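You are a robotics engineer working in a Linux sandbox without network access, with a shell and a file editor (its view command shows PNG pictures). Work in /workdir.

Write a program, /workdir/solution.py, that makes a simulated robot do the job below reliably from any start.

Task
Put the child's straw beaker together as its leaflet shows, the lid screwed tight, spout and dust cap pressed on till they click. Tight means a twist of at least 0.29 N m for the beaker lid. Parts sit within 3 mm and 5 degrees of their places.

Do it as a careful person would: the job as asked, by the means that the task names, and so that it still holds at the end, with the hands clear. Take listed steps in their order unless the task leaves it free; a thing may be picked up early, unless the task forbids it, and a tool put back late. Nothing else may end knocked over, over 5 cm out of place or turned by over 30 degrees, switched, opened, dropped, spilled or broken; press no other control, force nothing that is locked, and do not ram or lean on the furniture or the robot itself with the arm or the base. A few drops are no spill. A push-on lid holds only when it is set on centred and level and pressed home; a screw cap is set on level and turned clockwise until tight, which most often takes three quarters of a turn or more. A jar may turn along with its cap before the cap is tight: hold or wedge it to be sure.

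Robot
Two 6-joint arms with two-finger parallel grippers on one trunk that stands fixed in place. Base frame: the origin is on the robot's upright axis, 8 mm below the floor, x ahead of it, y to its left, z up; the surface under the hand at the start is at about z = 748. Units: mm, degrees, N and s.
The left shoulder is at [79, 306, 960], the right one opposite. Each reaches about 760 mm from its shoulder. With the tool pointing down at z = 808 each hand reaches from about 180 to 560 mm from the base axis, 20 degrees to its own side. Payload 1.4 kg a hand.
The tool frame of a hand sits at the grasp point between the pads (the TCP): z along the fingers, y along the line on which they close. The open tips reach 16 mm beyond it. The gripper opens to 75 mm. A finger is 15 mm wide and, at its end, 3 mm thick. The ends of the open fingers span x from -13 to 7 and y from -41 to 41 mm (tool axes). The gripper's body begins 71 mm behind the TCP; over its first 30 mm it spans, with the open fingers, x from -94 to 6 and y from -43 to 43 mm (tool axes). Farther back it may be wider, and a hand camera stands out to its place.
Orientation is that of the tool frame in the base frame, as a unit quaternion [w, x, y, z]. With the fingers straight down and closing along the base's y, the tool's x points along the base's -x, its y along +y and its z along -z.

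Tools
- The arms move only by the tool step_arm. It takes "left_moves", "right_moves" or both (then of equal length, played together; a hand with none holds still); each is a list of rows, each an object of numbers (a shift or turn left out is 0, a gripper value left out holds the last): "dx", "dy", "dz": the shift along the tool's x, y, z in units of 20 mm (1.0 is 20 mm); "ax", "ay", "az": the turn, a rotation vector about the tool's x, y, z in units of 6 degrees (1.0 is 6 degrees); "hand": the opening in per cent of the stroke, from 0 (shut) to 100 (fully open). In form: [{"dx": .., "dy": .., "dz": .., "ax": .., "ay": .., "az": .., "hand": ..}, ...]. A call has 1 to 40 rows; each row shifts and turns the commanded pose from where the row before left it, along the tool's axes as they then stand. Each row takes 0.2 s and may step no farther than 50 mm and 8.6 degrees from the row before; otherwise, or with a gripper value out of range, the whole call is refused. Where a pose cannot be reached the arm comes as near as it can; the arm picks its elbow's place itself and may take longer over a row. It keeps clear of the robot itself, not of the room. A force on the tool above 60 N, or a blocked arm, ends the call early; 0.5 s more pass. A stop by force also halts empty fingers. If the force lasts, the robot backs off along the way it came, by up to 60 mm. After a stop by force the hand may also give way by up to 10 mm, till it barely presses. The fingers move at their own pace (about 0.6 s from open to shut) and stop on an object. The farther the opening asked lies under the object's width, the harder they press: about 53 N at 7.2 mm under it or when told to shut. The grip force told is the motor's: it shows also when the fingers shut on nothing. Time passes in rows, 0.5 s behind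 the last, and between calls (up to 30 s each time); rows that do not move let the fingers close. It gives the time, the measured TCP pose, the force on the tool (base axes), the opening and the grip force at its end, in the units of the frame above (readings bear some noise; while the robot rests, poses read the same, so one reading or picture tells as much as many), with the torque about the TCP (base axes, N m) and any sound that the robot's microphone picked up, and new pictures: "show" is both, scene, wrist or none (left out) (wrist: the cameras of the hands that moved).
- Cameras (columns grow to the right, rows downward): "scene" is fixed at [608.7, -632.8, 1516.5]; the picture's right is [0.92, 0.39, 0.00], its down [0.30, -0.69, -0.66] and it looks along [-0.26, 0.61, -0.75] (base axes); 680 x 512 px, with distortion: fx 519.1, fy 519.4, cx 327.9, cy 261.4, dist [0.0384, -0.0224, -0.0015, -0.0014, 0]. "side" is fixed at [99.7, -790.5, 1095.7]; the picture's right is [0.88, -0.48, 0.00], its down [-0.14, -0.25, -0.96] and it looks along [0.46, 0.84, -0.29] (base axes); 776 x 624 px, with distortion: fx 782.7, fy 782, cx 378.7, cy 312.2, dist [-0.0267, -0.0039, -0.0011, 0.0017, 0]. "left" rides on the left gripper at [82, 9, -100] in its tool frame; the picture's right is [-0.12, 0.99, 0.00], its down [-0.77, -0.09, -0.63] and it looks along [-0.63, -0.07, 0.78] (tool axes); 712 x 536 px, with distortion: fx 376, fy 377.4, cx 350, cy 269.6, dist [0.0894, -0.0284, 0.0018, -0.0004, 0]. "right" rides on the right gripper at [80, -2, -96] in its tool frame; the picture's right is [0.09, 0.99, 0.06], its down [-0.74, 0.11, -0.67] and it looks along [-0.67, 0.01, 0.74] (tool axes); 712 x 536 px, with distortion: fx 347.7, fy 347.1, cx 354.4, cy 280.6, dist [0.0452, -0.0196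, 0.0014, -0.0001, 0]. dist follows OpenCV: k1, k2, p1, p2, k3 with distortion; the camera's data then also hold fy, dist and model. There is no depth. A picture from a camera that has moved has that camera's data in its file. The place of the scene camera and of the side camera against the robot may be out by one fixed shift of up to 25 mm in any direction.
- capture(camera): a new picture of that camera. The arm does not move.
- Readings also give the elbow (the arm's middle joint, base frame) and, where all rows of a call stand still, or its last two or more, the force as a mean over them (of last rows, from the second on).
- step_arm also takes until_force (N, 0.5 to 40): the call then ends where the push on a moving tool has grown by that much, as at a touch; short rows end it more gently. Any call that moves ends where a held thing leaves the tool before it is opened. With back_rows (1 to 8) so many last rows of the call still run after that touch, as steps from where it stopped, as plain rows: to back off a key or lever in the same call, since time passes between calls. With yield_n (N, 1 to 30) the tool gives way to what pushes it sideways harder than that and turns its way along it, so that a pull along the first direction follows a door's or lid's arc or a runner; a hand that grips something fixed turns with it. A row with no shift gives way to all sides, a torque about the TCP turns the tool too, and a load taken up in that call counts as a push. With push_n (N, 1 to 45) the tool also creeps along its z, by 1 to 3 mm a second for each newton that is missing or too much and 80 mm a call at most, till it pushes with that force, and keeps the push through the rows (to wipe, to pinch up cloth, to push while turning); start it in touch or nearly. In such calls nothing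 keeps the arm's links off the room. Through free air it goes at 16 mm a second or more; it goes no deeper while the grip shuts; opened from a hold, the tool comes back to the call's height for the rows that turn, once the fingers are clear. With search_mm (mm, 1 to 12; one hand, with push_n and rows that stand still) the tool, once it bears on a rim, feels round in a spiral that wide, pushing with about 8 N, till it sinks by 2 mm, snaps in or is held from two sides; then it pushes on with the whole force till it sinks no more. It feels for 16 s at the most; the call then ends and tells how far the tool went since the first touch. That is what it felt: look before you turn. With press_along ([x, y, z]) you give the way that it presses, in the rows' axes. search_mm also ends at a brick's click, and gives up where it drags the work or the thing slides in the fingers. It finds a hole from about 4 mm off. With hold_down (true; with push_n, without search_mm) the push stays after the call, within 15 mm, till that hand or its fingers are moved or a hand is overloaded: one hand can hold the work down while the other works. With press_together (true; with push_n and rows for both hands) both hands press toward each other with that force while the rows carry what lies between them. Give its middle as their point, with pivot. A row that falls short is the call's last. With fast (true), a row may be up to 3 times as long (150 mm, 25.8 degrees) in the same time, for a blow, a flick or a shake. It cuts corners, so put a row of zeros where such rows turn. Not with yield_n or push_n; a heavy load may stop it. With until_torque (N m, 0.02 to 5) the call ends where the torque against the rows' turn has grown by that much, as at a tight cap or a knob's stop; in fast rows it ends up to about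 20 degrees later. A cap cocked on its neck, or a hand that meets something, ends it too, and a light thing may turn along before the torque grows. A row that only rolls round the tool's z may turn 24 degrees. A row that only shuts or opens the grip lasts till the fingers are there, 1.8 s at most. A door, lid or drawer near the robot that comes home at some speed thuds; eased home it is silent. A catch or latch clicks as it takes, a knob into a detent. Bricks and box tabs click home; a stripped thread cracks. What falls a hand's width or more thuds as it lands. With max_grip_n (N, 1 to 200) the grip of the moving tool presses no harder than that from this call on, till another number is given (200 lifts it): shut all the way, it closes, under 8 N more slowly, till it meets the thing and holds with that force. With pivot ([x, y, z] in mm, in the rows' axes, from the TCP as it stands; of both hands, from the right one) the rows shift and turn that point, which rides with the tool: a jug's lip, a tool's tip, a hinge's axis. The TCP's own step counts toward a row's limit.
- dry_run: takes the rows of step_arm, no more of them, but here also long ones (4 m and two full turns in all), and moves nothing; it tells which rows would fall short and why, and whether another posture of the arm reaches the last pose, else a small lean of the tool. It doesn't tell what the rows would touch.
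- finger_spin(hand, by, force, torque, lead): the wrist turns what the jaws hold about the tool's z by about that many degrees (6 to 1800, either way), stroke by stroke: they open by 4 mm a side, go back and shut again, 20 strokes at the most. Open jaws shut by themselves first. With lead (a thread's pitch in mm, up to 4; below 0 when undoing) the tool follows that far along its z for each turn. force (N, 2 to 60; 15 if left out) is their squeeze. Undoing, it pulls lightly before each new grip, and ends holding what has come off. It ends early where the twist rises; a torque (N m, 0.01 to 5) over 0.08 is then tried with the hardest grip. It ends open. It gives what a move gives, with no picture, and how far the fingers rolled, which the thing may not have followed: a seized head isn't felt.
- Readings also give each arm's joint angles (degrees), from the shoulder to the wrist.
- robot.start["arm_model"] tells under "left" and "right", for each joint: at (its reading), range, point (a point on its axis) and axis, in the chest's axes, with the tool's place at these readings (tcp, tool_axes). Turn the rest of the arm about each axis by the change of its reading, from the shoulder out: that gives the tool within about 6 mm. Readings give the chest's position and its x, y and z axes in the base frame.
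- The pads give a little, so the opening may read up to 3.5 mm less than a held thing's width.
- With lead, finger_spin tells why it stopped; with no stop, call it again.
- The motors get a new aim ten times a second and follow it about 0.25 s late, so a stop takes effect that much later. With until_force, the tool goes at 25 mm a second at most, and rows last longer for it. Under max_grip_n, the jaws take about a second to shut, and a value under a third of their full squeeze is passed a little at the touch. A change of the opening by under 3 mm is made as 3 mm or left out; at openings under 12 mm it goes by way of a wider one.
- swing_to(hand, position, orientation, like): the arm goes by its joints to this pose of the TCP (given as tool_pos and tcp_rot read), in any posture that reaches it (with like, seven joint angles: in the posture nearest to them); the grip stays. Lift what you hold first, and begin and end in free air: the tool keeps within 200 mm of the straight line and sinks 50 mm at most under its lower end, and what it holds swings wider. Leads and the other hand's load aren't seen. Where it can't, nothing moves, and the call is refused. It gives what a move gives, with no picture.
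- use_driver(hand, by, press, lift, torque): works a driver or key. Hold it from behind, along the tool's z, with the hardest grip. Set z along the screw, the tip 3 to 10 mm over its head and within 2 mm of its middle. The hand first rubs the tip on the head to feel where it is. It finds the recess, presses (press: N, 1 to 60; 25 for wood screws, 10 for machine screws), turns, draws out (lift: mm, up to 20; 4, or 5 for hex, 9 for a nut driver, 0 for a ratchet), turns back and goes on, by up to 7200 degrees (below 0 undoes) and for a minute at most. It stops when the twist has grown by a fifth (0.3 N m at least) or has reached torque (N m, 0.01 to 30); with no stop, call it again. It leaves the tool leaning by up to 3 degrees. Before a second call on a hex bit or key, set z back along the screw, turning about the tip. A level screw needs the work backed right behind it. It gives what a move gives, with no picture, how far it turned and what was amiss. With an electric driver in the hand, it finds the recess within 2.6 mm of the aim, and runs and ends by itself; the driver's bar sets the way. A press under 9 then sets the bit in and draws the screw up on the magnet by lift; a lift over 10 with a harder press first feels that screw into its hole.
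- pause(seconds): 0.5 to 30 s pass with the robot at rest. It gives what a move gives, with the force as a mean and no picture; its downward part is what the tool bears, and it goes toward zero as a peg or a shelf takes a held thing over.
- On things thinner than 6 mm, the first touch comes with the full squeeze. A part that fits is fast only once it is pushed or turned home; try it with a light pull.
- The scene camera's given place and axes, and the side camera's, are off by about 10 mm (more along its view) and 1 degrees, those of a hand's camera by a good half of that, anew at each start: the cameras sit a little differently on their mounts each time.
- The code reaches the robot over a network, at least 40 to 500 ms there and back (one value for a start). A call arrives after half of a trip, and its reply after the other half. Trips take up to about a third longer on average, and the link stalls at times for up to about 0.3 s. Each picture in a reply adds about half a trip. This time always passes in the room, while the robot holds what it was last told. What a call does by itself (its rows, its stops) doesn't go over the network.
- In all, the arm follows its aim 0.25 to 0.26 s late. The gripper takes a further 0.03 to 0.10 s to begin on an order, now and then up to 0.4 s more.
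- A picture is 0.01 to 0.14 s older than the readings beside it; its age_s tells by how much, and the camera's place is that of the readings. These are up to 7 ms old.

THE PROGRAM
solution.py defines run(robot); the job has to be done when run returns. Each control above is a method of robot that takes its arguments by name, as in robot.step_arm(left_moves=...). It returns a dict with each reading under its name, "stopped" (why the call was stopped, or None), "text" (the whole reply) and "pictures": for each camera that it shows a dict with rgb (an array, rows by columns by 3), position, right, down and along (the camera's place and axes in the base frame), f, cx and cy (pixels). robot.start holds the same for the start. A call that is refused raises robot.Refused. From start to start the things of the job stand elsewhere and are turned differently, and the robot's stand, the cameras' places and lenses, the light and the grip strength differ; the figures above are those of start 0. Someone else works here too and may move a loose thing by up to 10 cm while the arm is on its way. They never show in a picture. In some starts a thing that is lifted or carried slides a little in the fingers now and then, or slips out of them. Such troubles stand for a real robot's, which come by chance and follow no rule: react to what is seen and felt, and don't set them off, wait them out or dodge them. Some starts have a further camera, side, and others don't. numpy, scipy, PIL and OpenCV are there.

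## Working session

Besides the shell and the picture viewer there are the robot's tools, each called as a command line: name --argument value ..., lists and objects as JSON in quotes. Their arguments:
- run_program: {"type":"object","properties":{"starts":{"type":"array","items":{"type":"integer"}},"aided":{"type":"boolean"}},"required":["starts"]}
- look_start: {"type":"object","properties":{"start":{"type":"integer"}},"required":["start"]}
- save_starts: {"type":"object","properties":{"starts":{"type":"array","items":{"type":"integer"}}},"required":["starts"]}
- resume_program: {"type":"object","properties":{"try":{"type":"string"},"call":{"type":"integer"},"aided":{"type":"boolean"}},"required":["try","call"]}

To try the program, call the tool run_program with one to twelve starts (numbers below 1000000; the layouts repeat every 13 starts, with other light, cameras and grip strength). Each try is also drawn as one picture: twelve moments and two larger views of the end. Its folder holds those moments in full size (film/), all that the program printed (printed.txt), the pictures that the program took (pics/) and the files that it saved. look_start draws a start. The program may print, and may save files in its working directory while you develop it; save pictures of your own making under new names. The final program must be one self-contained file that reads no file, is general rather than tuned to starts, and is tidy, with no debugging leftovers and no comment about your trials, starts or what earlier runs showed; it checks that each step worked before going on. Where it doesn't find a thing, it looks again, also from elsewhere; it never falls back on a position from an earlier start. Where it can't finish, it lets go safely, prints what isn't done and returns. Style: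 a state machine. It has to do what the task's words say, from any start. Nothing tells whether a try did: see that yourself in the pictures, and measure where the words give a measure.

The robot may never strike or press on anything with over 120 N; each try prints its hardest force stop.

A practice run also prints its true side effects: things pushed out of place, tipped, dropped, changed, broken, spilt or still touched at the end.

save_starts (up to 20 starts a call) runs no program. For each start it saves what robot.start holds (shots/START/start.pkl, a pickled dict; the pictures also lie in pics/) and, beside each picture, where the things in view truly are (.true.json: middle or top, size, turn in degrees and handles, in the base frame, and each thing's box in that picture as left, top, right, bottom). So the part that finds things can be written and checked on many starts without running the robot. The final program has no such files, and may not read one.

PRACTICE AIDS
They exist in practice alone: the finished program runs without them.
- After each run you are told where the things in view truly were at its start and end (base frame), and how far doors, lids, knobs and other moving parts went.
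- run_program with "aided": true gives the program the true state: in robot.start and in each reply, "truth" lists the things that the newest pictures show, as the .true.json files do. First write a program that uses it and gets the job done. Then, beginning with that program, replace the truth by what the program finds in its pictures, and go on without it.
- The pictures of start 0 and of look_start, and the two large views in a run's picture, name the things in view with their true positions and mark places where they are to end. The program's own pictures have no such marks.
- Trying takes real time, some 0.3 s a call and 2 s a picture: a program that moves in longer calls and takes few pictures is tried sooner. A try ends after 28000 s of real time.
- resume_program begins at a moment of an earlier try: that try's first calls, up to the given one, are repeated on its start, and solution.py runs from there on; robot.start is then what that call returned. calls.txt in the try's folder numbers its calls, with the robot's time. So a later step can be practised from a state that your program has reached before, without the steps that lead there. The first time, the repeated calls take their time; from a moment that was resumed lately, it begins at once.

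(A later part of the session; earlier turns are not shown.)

```bash
cd /workdir && cat src/e_world.py
```

```text
# ------------------------------------------------------------------------------------------------
# The world: where things are
# ------------------------------------------------------------------------------------------------

MAP_STEP = 8
MAP_X, MAP_Y = np.arange(180, 860, MAP_STEP), np.arange(-720, 720, MAP_STEP)
FAINT, FOUND, SURE = 0.35, 0.48, 0.6  # grades of a fit's quality


def mosaic(views, images, heights, others):
    """The mean of an image of each view, seen from above at these heights."""
    points = grid(MAP_X, MAP_Y, heights)
    total, count = 0.0, 0.5
    for view, image in zip(views, images):
        shown = view.shows(points, others).reshape(-1, len(heights))
        total += shown * sample(image, view.project(points).reshape(-1, len(heights), 2), 2)
        count += shown
    return (total / count).mean(1).reshape(len(MAP_X), -1)


def summits(scores, apart, count):
    """The indices of a map's highest peaks, and their places."""
    rows, columns = np.nonzero((scores == ndimage.maximum_filter(scores, apart)) & (scores > 0.01))
    best = np.argsort(-scores[rows, columns])[:count]
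    return [((i, j), np.array([MAP_X[i], MAP_Y[j], 0.0])) for i, j in zip(rows[best], columns[best])]


class World:
    """What the cameras have shown of the things on the table."""

    def __init__(self, robot, arms):
        self.robot, self.arms = robot, arms
        self.table = Table(height=745.0)
        self.parts = [Thing(model, self.table) for model in LEAFLET_ORDER]
        self.body = self.parts[0]
        self.boards, self.calibrated = [], False
        self.leaflet = Thing(LEAFLET)
        self.whites = {name: np.ones(3) for name in robot.start["pictures"]}

    @property
    def things(self):
        return [t for t in self.boards + [self.leaflet] + self.parts if t.pose is not None]

    @property
    def points(self):
        return np.vstack([np.zeros((0, 3))] + [thing.points for thing in self.things])

    def partner(self, arm):
        return self.arms[arm is self.arms[0]]

    def is_on_beaker(self, part):
        """Whether a part is on the beaker or over it, however it may sit."""
        return (part is not self.body and part.pose is not None
                and norm(self.body.local(part.middle)[:2]) < 25
                and self.body.local(part.middle)[2] > 30)

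    def gate(self, part):
        """The pose at which a part enters its hosts, which may sit a little off the axis."""
        spots = [host.pose[:3, 3] + host.pose[:3, 2] * (part.model.entry - host.model.seat) * host.scale
                 for host in self.parts if host.model in part.model.hosts]
        return shift(np.mean(spots, 0) - self.body.pose[:3, 3]) @ self.body.pose

    def view(self, name):
        picture = self.robot.capture(camera=name)["pictures"][name]
        arms = sorted(self.arms, key=lambda arm: arm.name != name)
        hands = [arm.hand() for arm in arms]
        if arms[0].name != name:
            return View(picture, self.whites[name], hands)
        posture = arms[0].joints, arms[0].sense
        return View(picture, self.whites[name], hands, arms[0].calibration, posture)

    def fixed_views(self):
        return [self.view(name) for name in self.whites if name not in SIDES]

    def find_bracket(self, arm):
        """Finds how a camera sits on its hand, from the outline of the open fingers."""
        view = View(self.robot.capture(camera=arm.name)["pictures"][arm.name], np.ones(3))
        view.pose = arm.calibration.bracket
        fingers = Thing(Model("fingers", "dark", [FingerOutline(arm.opening)]))
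        depths = shift(span(36, 3)[:, None] * view.pose[:3, 2])
        shifts = grid(span(21, 1), span(21, 1.5)) @ view.pose[:3, :2].T
        ranked = scan([view], fingers, depths, shifts, 2, [])
        merit = best_fit([view], fingers, [pose for _, pose in ranked[:4]], leeway(5, 0.5), [])
        if merit > FOUND:
            arm.calibration.bracket = inv(fingers.pose) @ view.pose
        return merit

    def board_guesses(self, views):
        """Where the views, roughly laid together, show light squares on a darker ground."""
        light = mosaic(views, [view.tint("light") for view in views], [self.table.height], [])
        ticks = span(24 * MAP_STEP, MAP_STEP)
        headings, scores = turn(Z, np.arange(0, 90, 5) * DEG), []
        for heading in headings:
            out = np.abs(grid(ticks, ticks) @ heading[:2, :2]).max(1) - BOARD_HALF
            inside, border = out < 0, (out > 5) & (out < 45)
            kernel = inside / inside.sum() - border / border.sum()
            scores.append(cv2.filter2D(light, -1, kernel.reshape(len(ticks), -1)))
        return [shift(spot + Z * self.table.height) @ headings[np.argmax(scores, 0)[index]]
                for index, spot in summits(np.max(scores, 0), 35, 4)]

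    def sight_board(self, views, guess):
        """Fits a board in each view by itself, since the cameras' poses are still in doubt."""
        board, sightings, merit = Thing(PLAIN_BOARD), [], 0.0
        poses = guess @ turn(Z, span(25, 5) * DEG)
        shifts = grid(span(72, 8), span(72, 8), span(60, 15))
        for view in views:
            score, pose = scan([view], board, poses, shifts, 12, [])[0]
            if score > 0.15:
                board.assume(pose, leeway(15, 4))
                sighting, = fit([view], [board], [board], [], (10, 8, 5, 3, 2, 1, 1))
                if sighting.count > 70 and quality([sighting]) > 0.55 and tilt(board.pose) < 0.25:
                    sightings.append(sighting)
                    merit += score * sighting.hits
        board.table = self.table
        board.assume(guess, leeway(50, (0.01, 0.01, 20)))
        return merit, board, sightings

    def calibrate(self, views):
        """Finds the two boards and, by them, the table and the errors of the arms."""
        found = [self.sight_board(views, guess) for guess in self.board_guesses(views)]
        found = [result[1:] for result in sorted(found, key=lambda result: -result[0])[:2]]
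        if len(found) < 2 or len(found[1][1]) < 3:
            return False
        self.boards = [board for board, _ in found]
        unknowns = views + self.boards + [self.table] + [arm.calibration for arm in self.arms]
        for reach in np.geomspace(150, 2, 14):
            adjust(found[0][1] + found[1][1], unknowns, reach)
        fit(views, self.boards, unknowns, [], (8, 5, 3, 2, 1))
        for board in self.boards:
            self.name_board(board, views)
        self.balance(views)
        self.find_leaflet(views)
        return True

    def register(self, views):
        """Finds the cameras' poses of new views by the boards."""
        fixed = [view for view in views if not view.calibration]
        sightings = []
        for board in self.boards:
            for sighting in self.sight_board(fixed, board.pose)[2]:
                sighting.thing = board
                sightings.append(sighting)
        for reach in np.geomspace(50, 2, 8) if sightings else ():
            adjust(sightings, fixed, reach)
        fit(views, self.boards, views + self.boards, self.things, (8, 5, 3, 2, 1))

    @staticmethod
    def name_board(board, views):
        """Tells by its fixtures which board it is and which way round it lies."""
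        trials = []
        for model, heading in itertools.product((STRAW_BOARD, DRYING_BOARD), range(4)):
            trial = Thing(model, board.table, board.pose @ turn(Z, heading * 90 * DEG))
            sightings = [Sighting(view, trial, [], 1.5) for view in views]
            trials.append((sum(s.hits - 0.4 * s.count for s in sightings), trial))
        best = max(trials, key=lambda trial: trial[0])[1]
        board.model = best.model
        board.assume(best.pose, board.spread)

    def balance(self, views):
        """Takes each camera's white from the boards."""
        patch = grid(span(110, 10), span(110, 10), [BOARD_TOP])
        points = np.vstack([place(board.pose, patch) for board in self.boards])
        for white in self.whites.values():
            colours = [sample(view.rgb, view.project(points)[None])[0, view.shows(points)]
                       for view in views if view.white is white]
            colours = np.vstack(colours + [np.ones(3)]) + 1.0
            bright = colours[colours.sum(1) >= np.median(colours.sum(1))]
            white[:] = np.median(bright / bright[:, 1:2], axis=0)

    def find_leaflet(self, views):
        poses = shift([780, 0, self.table.height]) @ turn(Z, (span(40, 5) - 90) * DEG)
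        shifts = grid(span(220, 14), span(490, 14), [0])
        ranked = scan(views[::2], self.leaflet, poses, shifts, 20, [])
        poses = [pose for _, pose in ranked[:3]]
        ranked = scan(views, self.leaflet, poses, grid(span(12, 3), span(12, 3), [0]), 8, [])
        return best_fit(views, self.leaflet, [ranked[0][1]], leeway(10, (1, 1, 5)), [])

    def evidence(self, view, colour):
        """Where a view may show a thing of this colour. White things show as light ridges."""
        if colour == "white":
            light = np.log((view.coarse(2) / view.white).min(2) + 30).astype(np.float32)
            ridges = cv2.morphologyEx(light, cv2.MORPH_TOPHAT, np.ones((9, 9)))
            image = view.tint(colour) * ramp(ridges, 0.1, 0.14)
        else:
            image = view.tint(colour).copy()
        printed = view.project(self.leaflet.edges(view.eye)[0]).clip(-9999, 9999) / 2
        cv2.fillConvexPoly(image, cv2.convexHull(printed.astype(np.int32)), 0)
        return cv2.GaussianBlur(image, (0, 0), 2)

    def resting_poses(self, thing, lean):
        """A thing's poses at one lean with all headings, its middle over the origin."""
        headings = np.arange(0, 360, 15)
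        if lean % 180 == 0:
            headings = headings[:12] if thing.model is RING else headings[:1]
        pose = turn(X, lean * DEG) @ shift(-thing.model.ball[0] * thing.scale)
        foot = place(pose, thing.cloud)[:, 2].min()
        return shift(Z * (self.table.height - foot)) @ turn(Z, headings * DEG) @ pose

    def ground(self, points):
        """The height of the table, or of a board, under each point."""
        on_board = np.any([np.abs(board.local(points)[..., :2]).max(-1) < BOARD_HALF
                           for board in self.boards], 0)
        return self.table.height + on_board * BOARD_TOP * self.table.scale

    def altitude(self, thing):
        return (thing.points[:, 2] - self.ground(thing.points)).min()

    def free_spots(self, thing, radius):
        """Flat places of this radius on or between the boards, and how much room each has."""
        rim = ConvexHull(np.vstack([board.points[:, :2] for board in self.boards])).equations
        spots = grid(MAP_X, MAP_Y, [0])
        spots = spots[(spots[:, :2] @ rim[:, :2].T + rim[:, 2]).max(1) < -35]
        spots[:, 2] = self.ground(spots)
        spots = spots[(self.ground(spots[:, None] + radius * circle(24)) == spots[:, 2:]).all(1)]
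        points = np.vstack([t.points for t in self.things if t not in [thing] + thing.load])
        points = points[points[:, 2] > self.table.height + 12]
        return spots, cKDTree(points[:, :2]).query(spots[:, :2])[0]

    def find_all(self, things, views):
        """Finds things, refines the calibration by them and gives those that aren't found."""
        missing = [thing for thing in sorted(things, key=lambda t: t.model.colour == "white")
                   if not self.find(thing, views)]
        found = self.boards + [thing for thing in things if thing not in missing]
        unknowns = views + found
        if not self.calibrated:
            unknowns += [self.table] + [arm.calibration for arm in self.arms]
        fit(views, found, unknowns, self.things, (2, 1, 1))
        for board in self.boards:
            board.assume(board.pose, leeway(3, (0.01, 0.01, 1)))
        self.calibrated = True
        return missing

    def find(self, thing, views):
        """Looks for a loose thing where it was, then all over the table. Gives whether it is found."""
        others = [other for other in self.things if other not in [thing] + thing.load]
        results = [(FAINT, thing.pose) if thing.load else (FOUND, None)]
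        if thing.pose is not None:
            nearest = self.best_views(views, thing.middle, others)
            results.append((self.refit(thing, nearest, [thing.pose], leeway(5, 5)), thing.pose))
        if results[-1][0] < SURE:
            colours = {part.model.colour for part in [thing] + thing.load[:1]}
            images = [sum(self.evidence(view, colour) for colour in colours) for view in views]
            for lean in thing.model.rests:
                results += self.search(thing, lean, views, images, others)
        merit, pose = max(results, key=lambda result: result[0])
        TRACE("found", thing, merit, pose)
        thing.assume(pose, leeway(2, 3))
        return merit > results[0][0]

    def search(self, thing, lean, views, images, others):
        """Fits a thing that lies at this lean wherever its colour shows; gives (quality, pose)."""
        poses = self.resting_poses(thing, lean)
        shifts = grid(*[span(40 if thing.load else 20, 4)] * 2, (0, 8, 16))
        extent = np.ptp(place(poses[0], thing.cloud), axis=0)
        heights = self.table.height + 8 + extent[2] * np.array([0.4, 0.65, 0.9])
        votes = ndimage.gaussian_filter(mosaic(views, images, heights, others),
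                                        extent[:2].max() / 4 / MAP_STEP)
        for index, spot in summits(votes, 5, 6):
            if votes[index] < 0.15 * votes.max():
                break
            nearest = self.best_views(views, spot + Z * heights[1], others)
            ranked = scan(nearest[:4], thing, shift(spot) @ poses, shifts, 4, others + thing.load)
            starts = [pose for score, pose in ranked[:2] if score > 0.1]
            if starts:
                merit = self.refit(thing, nearest, starts, leeway(5, 12))
                if -4 < self.altitude(thing) < 12:
                    yield merit, thing.pose

    def find_on_beaker(self, part, views):
        """Looks for a part at its seat and over it, where it may sit askew. Gives the quality."""
        seat, rise = part.seat_on(self.body), (part.model.entry - part.model.seat) * part.scale
        headings = turn(Z, np.arange(0, 180, 5 if part.model is RING else 180) * DEG)
        level = scan(views, part, seat @ headings, np.zeros((1, 3)), 4, self.things)[0][1]
        merit = best_fit(views, part, [level], leeway(3, 3), self.things)
        if merit < SURE:
            first, middle = part.pose, part.middle
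            poses = [about(middle, turn(lean)) @ level
                     for lean in grid(span(24, 8), span(24, 8), [0]) * DEG]
            shifts = grid(span(8, 2), span(8, 2), np.arange(0, rise + 5, 2))
            starts = [pose for _, pose in scan(views, part, poses, shifts, 3, self.things)[:3]]
            askew = best_fit(views, part, starts, leeway(3, 5), self.things)
            if askew > merit + 0.1:
                return askew
            part.assume(first, leeway(3, 3))
        return merit

    @staticmethod
    def best_views(views, point, others):
        """The views that show most of what is round a point, best first."""
        points = point + grid((-25, 0, 25), (-25, 0, 25), (-15, 15))
        merits = [view.shows(points, others).mean() ** 2 * view.focal[0] / norm(point - view.eye)
                  for view in views]
        return [views[i] for i in np.argsort(merits)[::-1][:7]]

    def refit(self, thing, views, starts, spread):
        """Fits a thing from these poses, the likeliest first; a ring on it may have turned."""
        thing.move(starts[0])
        for ring in [part for part in thing.load if part.model is RING]:
            headings = ring.pose @ turn(Z, span(88, 2) * DEG)
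            ring.move(scan(views, ring, headings, np.zeros((1, 3)), 4, self.things)[0][1])
        return best_fit(views, thing, starts, spread, self.things)

    def track(self, thing, views, reach=(12, 12, 3), leans=(np.eye(4),), spread=leeway(3, 2)):
        """Fits a thing that should be near its pose, and gives the quality.

        It is taken to have shifted only if that fits clearly better, and stays if it isn't seen.
        """
        before = thing.pose
        poses = [about(thing.middle, lean) @ before for lean in leans]
        shifts = grid(*[span(distance, 1.5) for distance in reach])
        starts = [pose for _, pose in scan(views, thing, poses, shifts, 2.5, self.things)[:2]]
        shifted = self.refit(thing, views, starts, spread), thing.pose
        stayed = best_fit(views, thing, [before], spread, self.things), thing.pose
        merit, pose = shifted if shifted[0] > stayed[0] + 0.06 else stayed
        thing.assume(pose if merit > FAINT else before, spread)
        TRACE("track", thing, views, merit, before)
        return merit

    def track_held(self, arm, views):
        """Finds how a thing sits in the fingers, between which it may have slid and swivelled."""
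        for reach, swivel in ((6, span(18, 3)), (15, span(90, 6))):
            leans = turn(arm.tool[:3, 1], swivel * DEG)
            merit = self.track(arm.held, views, [reach] * 3, leans, leeway(3, 4))
            if merit > FOUND:
                break
        arm.hold(arm.held)
        return merit > FAINT

    def quality(self, thing, views):
        return quality([Sighting(view, thing, self.things, 1.5) for view in views])

    def align(self, view):
        """Shifts a view so that it shows the beaker where that is taken to be."""
        pose, middle = self.body.pose, self.body.middle
        self.track(self.body, [view], (12, 12, 9))
        view.pose = shift(middle - self.body.middle) @ view.pose
        self.body.assume(pose, self.body.spread)

    def compare(self, part, views):
        """Fits a part and the beaker together; the first view's pose is taken as right.

        Gives the quality of each one's fit.
        """
        things = [part, self.body] + self.body.load
        sightings = fit(views, things, things + views[1:], self.things, (3, 2, 1.5, 1, 1))
        merits = [quality([s for s in sightings if (s.thing is part) == own]) for own in (1, 0)]
        TRACE("compare", part, views, merits, sightings)
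        return merits


def TRACE(*a): pass
```

```bash
cd /workdir && sed -n '/^class Model/,$p' src/b_shapes.py; cat dev/h.py; cat dev/lg.py; cat dev/tr.sh; cat dev/st.py
```

```text
class Model:
    """A kind of thing at its nominal size, with its foot at the origin and its axis along z."""

    name: str
    colour: str
    shapes: list
    seat: float = 0.0   # height of its foot over the beaker's, once it is fitted
    entry: float = 0.0  # the same where it has to pass into or over the parts below it
    taper: float = 0.0  # how far its tapered end leads the way there
    proud: float = 0.0  # how far over its seat it rests until it is made fast
    drop: float = 0.0   # how far over its seat it is let go, so that the fingers stay clear
    grips: tuple = ()   # the first is preferred
    hosts: tuple = ()   # the parts that it goes into or over
    squeeze: float = 30.0
    play: float = 0.9   # how far off its axis it may come in
    button: float = 0.0  # height at which the fingertips press it home, if it is a push fit
    rests: tuple = ()   # degrees of tilt at which it can lie
    clear: bool = False  # whether its own edges show through it

    @cached_property
    def cloud(self):
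        """Points all over its surface."""
        return np.vstack([shape.surface() for shape in self.shapes])

    @cached_property
    def ball(self):
        """The middle and the radius of a ball that holds it."""
        middle = (self.cloud.min(0) + self.cloud.max(0)) / 2
        return middle, norm(self.cloud - middle, axis=1).max()


HANDLE = np.array([(31, 0, 54.1), (47.5, 0, 52.6), (54.7, 0, 42), (54.7, 0, 16.2), (47, 0, 2.5)])

BODY = Model("beaker body", "yellow", [
    Lathe([(0, 0), (25.8, 0), (29, 2.7), (29, 74.5), (28.5, 75.3), (24.6, 75.3), (24.6, 97.7),
           (23.9, 98.4), (21.3, 98.4), (21.3, 3), (0, 3)], creases=[8])],
    grips=(Grip(91, 49), Grip(62, 58)), rests=(0, 90))
RING = Model("handle ring", "green", [
    Lathe([(28, 50.4), (30.8, 50.4), (30.8, 57.7), (25.4, 57.7), (25.4, 50.4), (28, 50.4)]),
    Tube(HANDLE, 4.3), Tube(HANDLE * [-1, 1, 1], 4.3)],
    seat=24.9, entry=48.0, drop=3, hosts=(BODY,), play=1.2, rests=(0, 60, 180),
    grips=(Grip(54, 61.6), *[Grip(height, 8.6, side * x, side * lean, depth=13)
                             for height, x, lean in ((30, 54.7, 0), (53, 43, 95 * DEG))
                             for side in (1, -1)]))
STRAINER = Model("fruit strainer", "white", [
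    Lathe([(12, 0), (17.6, 0), (20.4, 3.9), (20.4, 49.8), (24.1, 49.8), (24.1, 51.5), (17.6, 51.5),
           (17.6, 3), (7, 3), (7, 0), (12, 0)], creases=[6])],
    seat=48.8, entry=95.0, taper=3.4, drop=30, hosts=(BODY,), rests=(0, 86, 180),
    grips=(Grip(51, 48.2),))
SEAL = Model("sealing ring", "blue", [
    Lathe([(14, 0), (15.5, 0), (17, 2), (17, 6.3), (24.2, 6.3), (24.2, 9.3), (23.4, 9.9),
           (13.3, 9.9), (13.3, 0), (14, 0)], creases=[7])],
    seat=94.0, entry=99.3, taper=1, drop=3, hosts=(STRAINER,), rests=(0, 180),
    grips=(Grip(8.1, 48.4, depth=2.3),), squeeze=10)
LID = Model("lid", "green", [
    Lathe([(15, 21), (25.3, 21), (25.3, 0), (29.2, 0), (29.8, 22.7), (29, 23.8), (18.2, 23.8),
           (18.2, 29.8), (14.7, 29.8), (14.7, 23.8), (8.1, 23.8), (8.1, 31.1), (4.4, 31.1),
           (4.4, 21), (15, 21)], creases=[8, 12])],
    seat=84.0, entry=103.9, proud=4.6, drop=5, hosts=(BODY, SEAL), rests=(0, 90, 180),
    grips=(Grip(13, 59.6),))
STRAW = Model("straw", "white", [
    Lathe([(0, 0), (2.2, 0), (4, 3.6), (4, 104.3), (7.5, 104.3), (7.5, 113.4), (5.9, 115.4),
           (2.7, 115.4), (2.7, 110), (0, 110)], creases=[7])],
    seat=10.9, entry=114.1, taper=1, drop=8, hosts=(LID,), rests=(0, 88),
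    grips=(Grip(110, 15),))
SPOUT = Model("spout", "red", [
    Lathe([(0, 19), (8.4, 19), (8.4, 0), (11.9, 0), (11.9, 19.5), (5.2, 26.6), (5.2, 38.8),
           (3.4, 41.7), (0, 41.7)], creases=[2, 4])],
    seat=107.8, entry=126.3, proud=1.6, drop=9, hosts=(LID,), button=26.6, rests=(0, 90, 109),
    grips=(Grip(14, 23.8), Grip(34, 10.4)))
CAP = Model("dust cap", "pale blue", [
    Lathe([(21, 0), (22, 0), (22, 4.3), (19.5, 4.3), (19.5, 0), (21, 0)]),
    Lathe([(22, 4.3), (22, 45), (18.6, 49.2), (0, 49.2)], creases=[1])],
    seat=107.8, entry=113.8, proud=2, drop=2, hosts=(LID,), button=49.2, play=0.6,
    rests=(0, 90, 180), grips=(Grip(33, 44),), squeeze=15, clear=True)
LEAFLET_ORDER = (BODY, RING, STRAINER, SEAL, LID, STRAW, SPOUT, CAP)

BOARD_HALF, BOARD_TOP = 129.9, 8.0
BOARD_FACE = Sheet(Z * BOARD_TOP, X * BOARD_HALF, Y * BOARD_HALF)
PLAIN_BOARD = Model("board", "light", [BOARD_FACE])
STRAW_BOARD = Model("straw board", "any", [
    BOARD_FACE,
    Lathe([(0, 8), (7.3, 8), (7.3, 14.9), (6, 16.4), (0, 16.4)], at=(-60, -60)),
    Lathe([(0, 8), (10.8, 8), (10.8, 48.3), (4.4, 48.3), (4.4, 10), (0, 10)], [3], (60, 60))])
DRYING_BOARD = Model("drying board", "any", [
    BOARD_FACE,
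    Lathe([(0, 8), (28.4, 8), (28.4, 15), (14, 15), (14, 58.9), (28.4, 58.9), (28.4, 61.8),
           (23.4, 61.8), (23.4, 66.6), (22.2, 68.5), (0, 68.5)], at=(0, 60)),
    Lathe([(23, 8), (25.6, 8), (25.6, 18.3), (21.4, 18.3), (21.4, 8), (23, 8)], [3], (-60, -60)),
    Lathe([(19, 8), (21.4, 8), (21.4, 22), (18, 22), (18, 8), (19, 8)], [3], (60, -60))])
LEAFLET = Model("leaflet", "light", [Sheet((0, -29, 133), (210, 0, 0), (0, 67, 132))])


@cache
def hand_model(opening):
    """The fingers at an opening, the gripper's body, the wrist and the camera."""
    tip = [(x, y, 16) for x in (-3, 6) for y in (0, 3)]
    waist = [(-30, 1, -11), (-30, 6, -11), (6, 1, -11), (6, 8.5, -11)]
    heel = [(x, y, -57) for x in (-85, 6) for y in (3, 26)]
    fingers = [Block((np.array(corners) + Y * opening / 2) * [1, side, 1])
               for corners in (tip + waist, waist + heel) for side in (1, -1)]
    half = max(46, opening / 2 + 26)
    return Model("hand", "any", fingers + [
        Block(grid((-94, 8), (-half, half), (-101, -56))),
        Block(grid((-100, 12), (-56, 56), (-270, -125)), clear=True),
        Block(grid((0, 102), (-27, 27), (-122, -80)), clear=True)])


class Table:
    """What all things share: the height of the table top and the scale of their sizes."""

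    def __init__(self, height):
        self.height, self.scale = self.expected = np.array([height, 1.0])

    def expect(self, problem):
        problem.add(self.expected - [self.height, self.scale], {self: np.eye(2)}, [12, 0.05])

    def nudge(self, step):
        self.height, self.scale = step + [self.height, self.scale]


class Thing:
    """A model at a pose, which is None while it isn't known.

    A fit holds it to the pose expected, or to its seat on its carrier, within spread. What it
    carries (load) moves with it.
    """

    def __init__(self, model, table=None, pose=None):
        self.model, self.table = model, table
        self.pose = self.expected = pose
        self.spread = leeway(10, 10)
        self.carrier, self.load = None, []
        self.clicked = False

    @property
    def scale(self):
        return self.table.scale if self.table else 1.0

    @property
    def cloud(self):
        """Points all over its surface, in its own frame."""
        return self.model.cloud * self.scale

    @property
    def radius(self):
        return self.model.ball[1] * self.scale

    @property
    def middle(self):
        return self.pose[:3, 3] + self.pose[:3, :3] @ self.model.ball[0] * self.scale

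    @property
    def points(self):
        """Points all over it and its load, in the base frame."""
        return np.vstack([place(thing.pose, thing.cloud) for thing in [self] + self.load])

    @property
    def grips(self):
        """Its round places for the fingers. A beaker with its lid on is taken by the lid."""
        model, rise = (LID, LID.seat) if LID in [t.model for t in self.load] else (self.model, 0)
        return [Grip(*self.scale * np.array([height + rise, width, x]), *rest)
                for height, width, x, *rest in model.grips]

    def seat_on(self, beaker, above=0.0):
        return beaker.pose @ shift((self.model.seat * self.scale + above) * Z)

    def move(self, pose):
        for thing in self.load:
            thing.pose = pose @ inv(self.pose) @ thing.pose
        self.pose = pose

    def assume(self, pose, spread):
        self.move(pose)
        self.expected, self.spread = pose, spread

    def expect(self, problem):
        expected = coaxial(self.pose, self.seat_on(self.carrier)) if self.carrier else self.expected
        problem.add(offset(expected, self.pose), {self: np.eye(6)}, self.spread)
        if self.table and not self.model.rests:
            above = self.pose[2:3, 3] - self.table.height
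            problem.add(-above, {self: np.eye(1, 6, 2), self.table: -np.eye(1, 2)}, 0.1)

    def nudge(self, step):
        self.move(nudged(self.pose, step))

    def local(self, points):
        return (points - self.pose[:3, 3]) @ self.pose[:3, :3] / self.scale

    def hides(self, eye, points):
        rays, to_middle = unit(points - eye), self.middle - eye
        way = rays @ to_middle
        near = (way > 0) & (to_middle @ to_middle - way ** 2 < self.radius ** 2)
        if near.any():
            points, rays = self.local(points[near]), -rays[near] @ self.pose[:3, :3]
            near[near] = np.any([shape.meets(points, rays)[0] for shape in self.model.shapes], 0)
        return near

    def edges(self, eye):
        """Its visible edge points, their normals across the sight, and which are its outline."""
        eye = self.local(eye)
        points, along, out = map(np.vstack, zip(*[s.edges(eye) for s in self.model.shapes]))
        rays = unit(eye - points)
        hidden, backed = np.any([s.meets(points + 0.3 * out, rays) for s in self.model.shapes], 0)
        hidden &= not self.model.clear
        normals = unit(np.cross(along, rays))
        normals *= np.where(dot(normals, out) < 0, -1, 1)[:, None]
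        return (place(self.pose, points[~hidden] * self.scale),
                normals[~hidden] @ self.pose[:3, :3].T, ~backed[~hidden])




# ---- development harness ----
import pickle, os, json, sys, time as _t
np.set_printoptions(precision=1, suppress=True, linewidth=170)
CFG = json.load(open('/workdir/dev/cfg.json'))
class Proxy:
    def __init__(s, robot): s.r = robot; s.start = robot.start; s.Refused = robot.Refused; s.n = 0; s.t = 0; s.log = open('log.pkl', 'wb'); s.keep('start', {}, robot.start)
    def keep(s, k, kw, r):
        q = dict(r); q['pictures'] = {c: {a: b for a, b in p.items() if a != 'rgb'} for c, p in (r.get('pictures') or {}).items()}
        pickle.dump((s.n, k, kw, q), s.log); s.log.flush(); s.last = r
    def __getattr__(s, k):
        if k.startswith('__'): raise AttributeError(k)
        def f(**kw):
            s.n += 1; r = getattr(s.r, k)(**kw); s.t = r.get('time', s.t); s.keep(k, kw, r)
            x = {a: b for a, b in r.items() if not a.startswith(('left_', 'right_', 'chest', 'left joints', 'right joints')) and a not in ('time', 'text', 'pictures', 'truth', 'taken') and b is not None}
            x.pop('stopped', 0)
            if x: print('   !', s.n, str(x)[:260])
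            return r
        return f
def _draw(v, things, others, k=2):
    im = cv2.resize(v.rgb[..., ::-1], None, fx=k, fy=k, interpolation=cv2.INTER_CUBIC); U = []
    for th in things:
        for u in (v.project(v.edges(th, others)[0]) + .5) * k - .5: cv2.circle(im, (int(u[0] * 16), int(u[1] * 16)), 16, (255, 0, 255), -1, cv2.LINE_AA, 4); U.append(u)
    if U:
        lo = np.maximum(np.min(U, 0) - 40 * k, 0).astype(int); hi = (np.max(U, 0) + 40 * k).astype(int); im = im[lo[1]:hi[1], lo[0]:hi[0]]
    return im
NT = [0]
def TRACE(kind, *a):
    if kind == 'found': return print('    found', a[0].model.name, round(a[1], 2), None if a[2] is None else (a[2][:3, 3], round(tilt(a[2]) / DEG)))
    if kind in ('track', 'compare'):
        th, views, merit = a[:3]; NT[0] += 1; w = JOB.world
        for i, v in enumerate(views):
            cv2.imwrite(f't{PX.n:03d}_{kind[0]}{th.model.name.split()[-1][:3]}{i}.jpg', _draw(v, [th] + th.load + ([w.body] + w.body.load) * (kind == 'compare'), w.things))
        if not CFG.get('quiet') or np.min(merit) < .6: print(f'     {PX.n} {kind} {th.model.name}', ' '.join(f'{m:.2f}' for m in np.ravel(merit)), offset(th.pose, a[3]) / leeway(1, 1) if kind == 'track' else '')
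    else: print(f'    {PX.n} {kind}', *[x / leeway(1, 1) if isinstance(x, np.ndarray) and x.shape == (6,) else round(x, 2) if isinstance(x, float) else x for x in a])
class Pk(pickle.Pickler):
    def persistent_id(s, o):
        if isinstance(o, Proxy): return 'PX'
        if isinstance(o, (Model, type)):
            for k, v in globals().items():
                if v is o: return k
class Un(pickle.Unpickler):
    def persistent_load(s, k): return globals()[k]
def tru(*names):
    r = PX.capture(camera='scene'); T = {t['name']: t for t in r.get('truth', [])}
    return '; '.join(f"{k.split()[-1]} {t['centre']} {t['yaw']} {t['tilt']}" + ''.join(f' {a}={b}' for a, b in t.items() if a not in ('name', 'centre', 'yaw', 'tilt', 'size', 'box', 'foot_top_z')) for n in names for k, t in T.items() if k.endswith(n))
def begin(robot):
    global PX, JOB
    PX = Proxy(robot)
    if CFG.get('from'):
        JOB, name, PX.n = Un(open(CFG['from'], 'rb')).load()
        for t in JOB.world.parts: t.__dict__.setdefault('clicked', False)
        PX.n = CFG.get('n', PX.n); return State[CFG.get('state', name)]
    JOB = Job(PX); return State.SURVEY
def note(state):
    with open(f'ck{PX.n:03d}_{state.name}.pk', 'wb') as f: Pk(f).dump((JOB, state.name, PX.n))
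    p = JOB.plan
    print(f'== {PX.n} t={PX.t:.0f} cpu={_t.process_time():.0f} {state.name}', *((p.thing.model.name, p.arm.name, f'cost {p.cost:.0f} pitch {tilt(p.grasp @ DOWN) / DEG:.0f} open {p.opening:.0f}', (p.arm.calibration.joints(p.thing.pose @ p.grasp) / DEG).round()) if state is State.PICK else ()))
def run(robot):
    state = begin(robot)
    if CFG.get('exp'): return exec(open(CFG['exp']).read(), globals())
    loop(state)
def loop(state):
    for i in range(CFG.get('states', 999)):
        note(state)
        if state is State.END: break
        if len(JOB.body.load) >= CFG.get('load', 99): break
        try: state = getattr(JOB, state.name.lower())()
        except (Setback, PX.Refused) as e:
            say(f'SETBACK {PX.n} {state.name} ({len(JOB.body.load)}): {e}'[:200]); state = JOB.after_setback(state, e)
            if sum(JOB.setbacks.values()) > CFG.get('setbacks', 99): break
    else: note(state)
    say('END', PX.n, f'cpu={_t.process_time():.0f}', JOB.undone()[:1])
import builtins
def print(*a, **k):
    with open('trace.txt', 'a') as f: builtins.print(*a, file=f)
def say(*a): print(*a); builtins.print(*a)
from t import *
def log(d):
    d=glob.glob(f'/workdir/runs/{d}*')[0];f=open(d+'/log.pkl','rb');L={}
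    while True:
        try: n,k,kw,r=pickle.load(f)
        except EOFError: break
        L[n]=(k,kw,r)
    return L
def pose(r,n): return shift(r[n+'_tool_pos'])@turn(Rotation.from_quat(np.roll(r[n+'_tcp_rot'],-1)).as_rotvec())
def joints(r,n): return solve_joints(inv(shift([60,300*SIDES[n],960]))@pose(r,n))
class Un(pickle.Unpickler):
    def persistent_load(s,k): return None if k=='PX' else getattr(sol,k)
def ck(d,n):
    return Un(open(sorted(glob.glob(f'/workdir/runs/{d}*/ck{n:03d}_*'),key=os.path.getmtime)[-1],'rb')).load()[0]
def cmds(L):
    C={n:pose(L[min(L)][2],n) for n in SIDES};O={}
    for i,(k,kw,r) in L.items():
        for n in SIDES:
            for row in kw.get(n+'_moves',[]):
                v=np.array([row.get(x,0) for x in ROW_KEYS])*ROW_UNITS;C[n]=C[n]@shift(v[:3])@turn(v[3:])
        O[i]=dict(C)
    return O
import json
def picture(d,L,n):
    """the picture dict (with rgb) of capture call n"""
    k,kw,r=L[n];c=kw['camera'];p=dict(r['pictures'][c]);d=glob.glob(f'/workdir/runs/{d}*')[0]
    caps=[i for i in L if L[i][0]=='capture'];F=sorted(glob.glob(d+'/pics/*.png'),key=lambda f:int(os.path.basename(f).split('_')[0]))
    f=F[len(F)-len(caps)+caps.index(n)];assert f.endswith(c+'.png');p['rgb']=cv2.imread(f)[...,::-1].copy();p['file']=f;return p
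def view(j,d,L,n):
    class R:
        def capture(s,camera): return {'pictures':{camera:picture(d,L,n)}}
    for a in j.arms:
        m=max([i for i in L if i<n and (a.name+'_moves' in L[i][1] or L[i][0]=='start')]);a.read(L[m][2])
    j.world.robot=R();return j.world.view(L[n][1]['camera'])
def tru(L,n,name):
    return [(t['centre'],t['yaw'],t['tilt']) for t in L[n][2].get('truth',[]) if t['name'].endswith(name)]
class Replay:
    """plays the logged replies from call n+1 on"""
    class Refused(Exception): pass
    def __init__(s,j,d,n):
        s.d,s.L,s.n=d,log(d),n;j.world.robot=s
        for a in j.arms: a.robot=s
    def step_arm(s,**kw):
        s.n+=1;k,kw2,r=s.L[s.n];assert k=='step_arm',(s.n,k);return r
    def capture(s,camera):
        s.n+=1;assert s.L[s.n][1].get('camera')==camera,(s.n,camera);return {'pictures':{camera:picture(s.d,s.L,s.n)}}
def seek(j,R,n):
    """arms as they were before call n"""
    R.n=n-1
    for a in j.arms:
        m=max([i for i in R.L if i<n and (a.name+'_moves' in R.L[i][1] or R.L[i][0]=='start')]);a.read(R.L[m][2])
def rels(j): return ' '.join(f"{p.model.name.split()[-1][:3]}{(offset(inv(p.seat_on(j.body))@p.pose,np.eye(4)))[:3].round(1)}" for p in j.body.load)
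#!/bin/bash
# tr.sh run from to : compact trace
f=$(ls -d /workdir/runs/$1*|head -1)/trace.txt
awk -v a=${2:-0} -v b=${3:-99999} '{for(i=1;i<=2;i++) if($i ~ /^[0-9]+$/){n=$i;break}} n>=a && n<=b' $f | grep -Ev "${4:-track.* 0\.[6-9][0-9] \[|compare.* 0\.[6-9][0-9] 0\.[6-9][0-9]| miss |CHOOSE$}" | sed -E 's/ +/ /g; s/\[ /[/g; s/t=[0-9]+ cpu=[0-9]+ //; s/relative/rel/; s/array//; s/beaker //' | cut -c1-170 | awk '/^==|^SETB/{printf "\n"} {printf "%s;", $0} END{print ""}'
#!/usr/bin/env python3
"""compact statistics of runs: python3 dev/st.py 029"""
import sys,glob,re,numpy as np
for d in sorted(glob.glob(f'/workdir/runs/{sys.argv[1]}*'),key=lambda d:(d.split('_')[0],int(d.split('start')[1]))):
    try: T=open(d+'/trace.txt').read().splitlines()
    except FileNotFoundError: continue
    out=[];low={}
    for l in T:
        w=l.split()
        v=[float(x) for x in re.findall(r'-?\d+\.\d*',l)]
        if l.startswith('=='):
            st=w[4]
            if st=='PICK':
                m=re.search(r'PICK (.*) (left|right) cost (\d+) pitch (\d+)',l);out.append(f"| {w[1]} {m[1].split()[-1][:4] if 'seal' not in m[1] else 'seal'} {m[2][0]} c{m[3]} p{m[4]}" if m else '| PICK?')
            elif st in('SCREW','TIGHTEN','PRESS','PUT_DOWN','INSPECT','REFIT'): out.append(st[:3].lower())
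        elif l.startswith('SETBACK'): out.append('<<'+l[8:70]+'>>')
        elif len(w)>1 and w[1]=='relative':
            if v[2]<3.5: out.append(f"d{np.hypot(*v[:2]):.1f},{v[2]:.0f}"+('!' if v[2]>-1.6 else ''))
            elif v[2]<16: out.append('h')
        elif len(w)>1 and w[1]=='sink' and v[2]>4: out.append(f'BIND{v[2]:.0f}')
        elif len(w)>1 and w[1]=='seated': out.append(f"s{np.hypot(*v[:2]):.1f},{v[2]:.1f}"+(f",t{np.hypot(*v[3:5]):.0f}" if np.hypot(*v[3:5])>2 else ''))
        elif len(w)>1 and w[1]=='twists': out.append(f"tw{len(v)}:{v[-1]}")
        elif len(w)>1 and w[1]=='push': out.append(w[2])
        elif w[0]=='!': out.append('!'+re.sub(r"[{}']|heard: |'heard': ",'',' '.join(w[2:]))[:20])
        elif len(w)>1 and w[1] in('track','compare'):
            q=min(v[:1] if w[1]=='track' else v[:2])
            if q<.45: low[w[0]]=f"{w[0]}{w[1][0]}{w[2][:3]}{q:.2f}"
    print(d.split('/')[-1],' '.join(out),'LOW',' '.join(list(low.values())[:8]),'\n')
```

```bash
cd /workdir && for s in 17 19 20 21 23; do echo "-- $s"; grep -E " push |PRESS|width.*None" runs/030_start$s/trace.txt | sed -E 's/ +/ /g' | cut -c1-110; done
```

```text
-- 17
== 602 t=1636 cpu=321 PRESS
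 612 width 8.9 None
 613 push 12 [ 1.6 0.8 11.7] [ 0.8 -3.4 41.6] 8.8
 614 push 20 [-1. 0.1 18. ] [-0.1 -4.2 39.7] 8.8
 615 push 28 [-0.4 0.1 25.7] [-0.7 -6.4 36. ] 8.8
 616 push 36 [ 1.2 1.6 30.7] [-1. -7.5 30.7] 8.8
== 677 t=1851 cpu=353 PRESS
 685 width 0.0 None
 686 push 12 [-0.5 -0.1 8.1] [ 0.6 -3.9 59.1] 0.0
 687 push 20 [-0.5 0.2 16.1] [ 0. -4.8 57.7] 0.0
 688 push 28 [ 0.8 0.3 24.5] [-0.2 -6.7 54.6] 0.0
 689 push 36 [-0.4 0.8 30.5] [-2.2 -8.2 48.8] 0.0
 690 push 44 [ 1.6 0.9 37.8] [-1.2 -8. 46.7] 0.0
-- 19
== 434 t=998 cpu=208 PRESS
 444 width 9.5 None
 445 push 12 [-0.3 -1.1 9.8] [-2.2 -4.2 44.6] 9.5
 446 push 20 [ 0.3 -0. 18.1] [-2.1 -4.7 43.3] 9.5
 447 push 28 [ 0.2 -0.5 25. ] [-0.2 -6.8 38.2] 9.5
== 507 t=1178 cpu=237 PRESS
 515 width 0.0 None
 516 push 12 [ 0. -0.2 8.7] [ -1.2 -11.4 62.1] 0.0
 517 push 20 [-0.4 -0.1 17.9] [ -0.3 -14.5 59.8] 0.0
 518 push 28 [ 0.4 -0.6 24.2] [ 1.3 -17.1 54.6] 0.0
 519 push 36 [ 1.6 1.2 32. ] [ 2.1 -17.7 52.3] 0.0
 520 push 44 [ 1.3 0.6 40.4] [ 1.9 -18.8 50.7] 0.0
 521 push 50 [ 1.2 -0.1 46.1] [ 2.2 -19.5 49.7] 0.0
 522 push 55 [ 1.6 0.9 51.8] [ 2.4 -19.7 48.7] 0.0
SETBACK 527 PRESS (6): the dust cap doesn't click home
== 561 t=1297 cpu=254 PRESS
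 572 width 0.0 None
 573 push 12 [0.4 0.4 9.9] [-0.9 -9. 62.4] 0.0
 574 push 20 [ 0. -0. 18.3] [ -0.9 -12.4 60.1] 0.0
 575 push 28 [ 0.4 -0.1 26.1] [ 1.3 -13.9 54.8] 0.0
 576 push 36 [ 1.8 1.6 34.3] [ 1.5 -15.2 52.4] 0.0
 577 push 44 [ 1.5 0.8 40.7] [ 1.7 -16.2 51. ] 0.0
 578 push 50 [ 1.6 -0. 47.4] [ 1.2 -14.8 49.2] 0.0
-- 20
== 396 t=900 cpu=182 PRESS
 407 width 8.5 None
 408 push 12 [ 0.9 -0.1 10. ] [ 1.1 -1.6 42.3] 8.4
== 498 t=1139 cpu=224 PRESS
 508 width 0.0 None
 509 push 12 [ 0.8 -0.8 11.5] [ 9.6 -6.3 61.6] 0.0
 510 push 20 [ 0.1 -0.9 19.4] [10.8 -8.2 59.4] 0.0
 511 push 28 [ 0.4 -0.7 25.9] [ 11.7 -11.5 54.9] 0.0
 512 push 36 [ 0.7 -0.3 33.1] [ 12.1 -12.9 51.9] 0.0
 513 push 44 [ 1.6 -0.3 40.6] [ 12.4 -13.8 50.8] 0.0
 514 push 50 [ 2.5 0.9 47. ] [ 12.3 -14.1 49.8] 0.0
-- 21
== 403 t=994 cpu=207 PRESS
 414 width 8.7 None
 415 push 12 [ 0.1 -0.2 10.2] [ 5.5 -1.4 42.5] 8.7
 416 push 20 [ 0.3 -0.3 18.1] [ 6.3 -0.7 40.4] 8.7
== 484 t=1195 cpu=243 PRESS
 492 width 0.0 None
 493 push 12 [ 1.2 -0.2 10.1] [13.2 -2.5 58.5] 0.0
 494 push 20 [-0.1 0.5 18.8] [14.7 -2.1 56.6] 0.0
 495 push 28 [-0.4 -0.5 25.3] [16.4 0.4 51.5] 0.0
 496 push 36 [ 1.1 -1. 32.4] [17.5 0.4 49.5] 0.0
 497 push 44 [ 0.3 -1.3 42.2] [18.1 0.7 47.9] 0.0
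 498 push 50 [ 0.3 -2. 46.1] [18.1 0.7 47.1] 0.0
-- 23
== 472 t=1056 cpu=219 PRESS
 482 width 8.4 None
 483 push 12 [0.6 0. 9.9] [ 0.4 2.9 41.8] 8.4
== 552 t=1244 cpu=238 PRESS
 561 width 0.0 None
 562 push 12 [ 0.1 -0.4 9.7] [-1. 10.1 60.3] 0.0
 563 push 20 [-0.2 -0.8 18.7] [-1.3 13.2 58.4] 0.0
 564 push 28 [-0.1 -0.2 25.3] [ 2. 15.9 52.8] 0.0
 565 push 36 [ 0.3 0.7 32.6] [ 2. 17.6 51. ] 0.0
 566 push 44 [ 1.6 -0. 41.5] [ 2.8 17.9 49.8] 0.0
```

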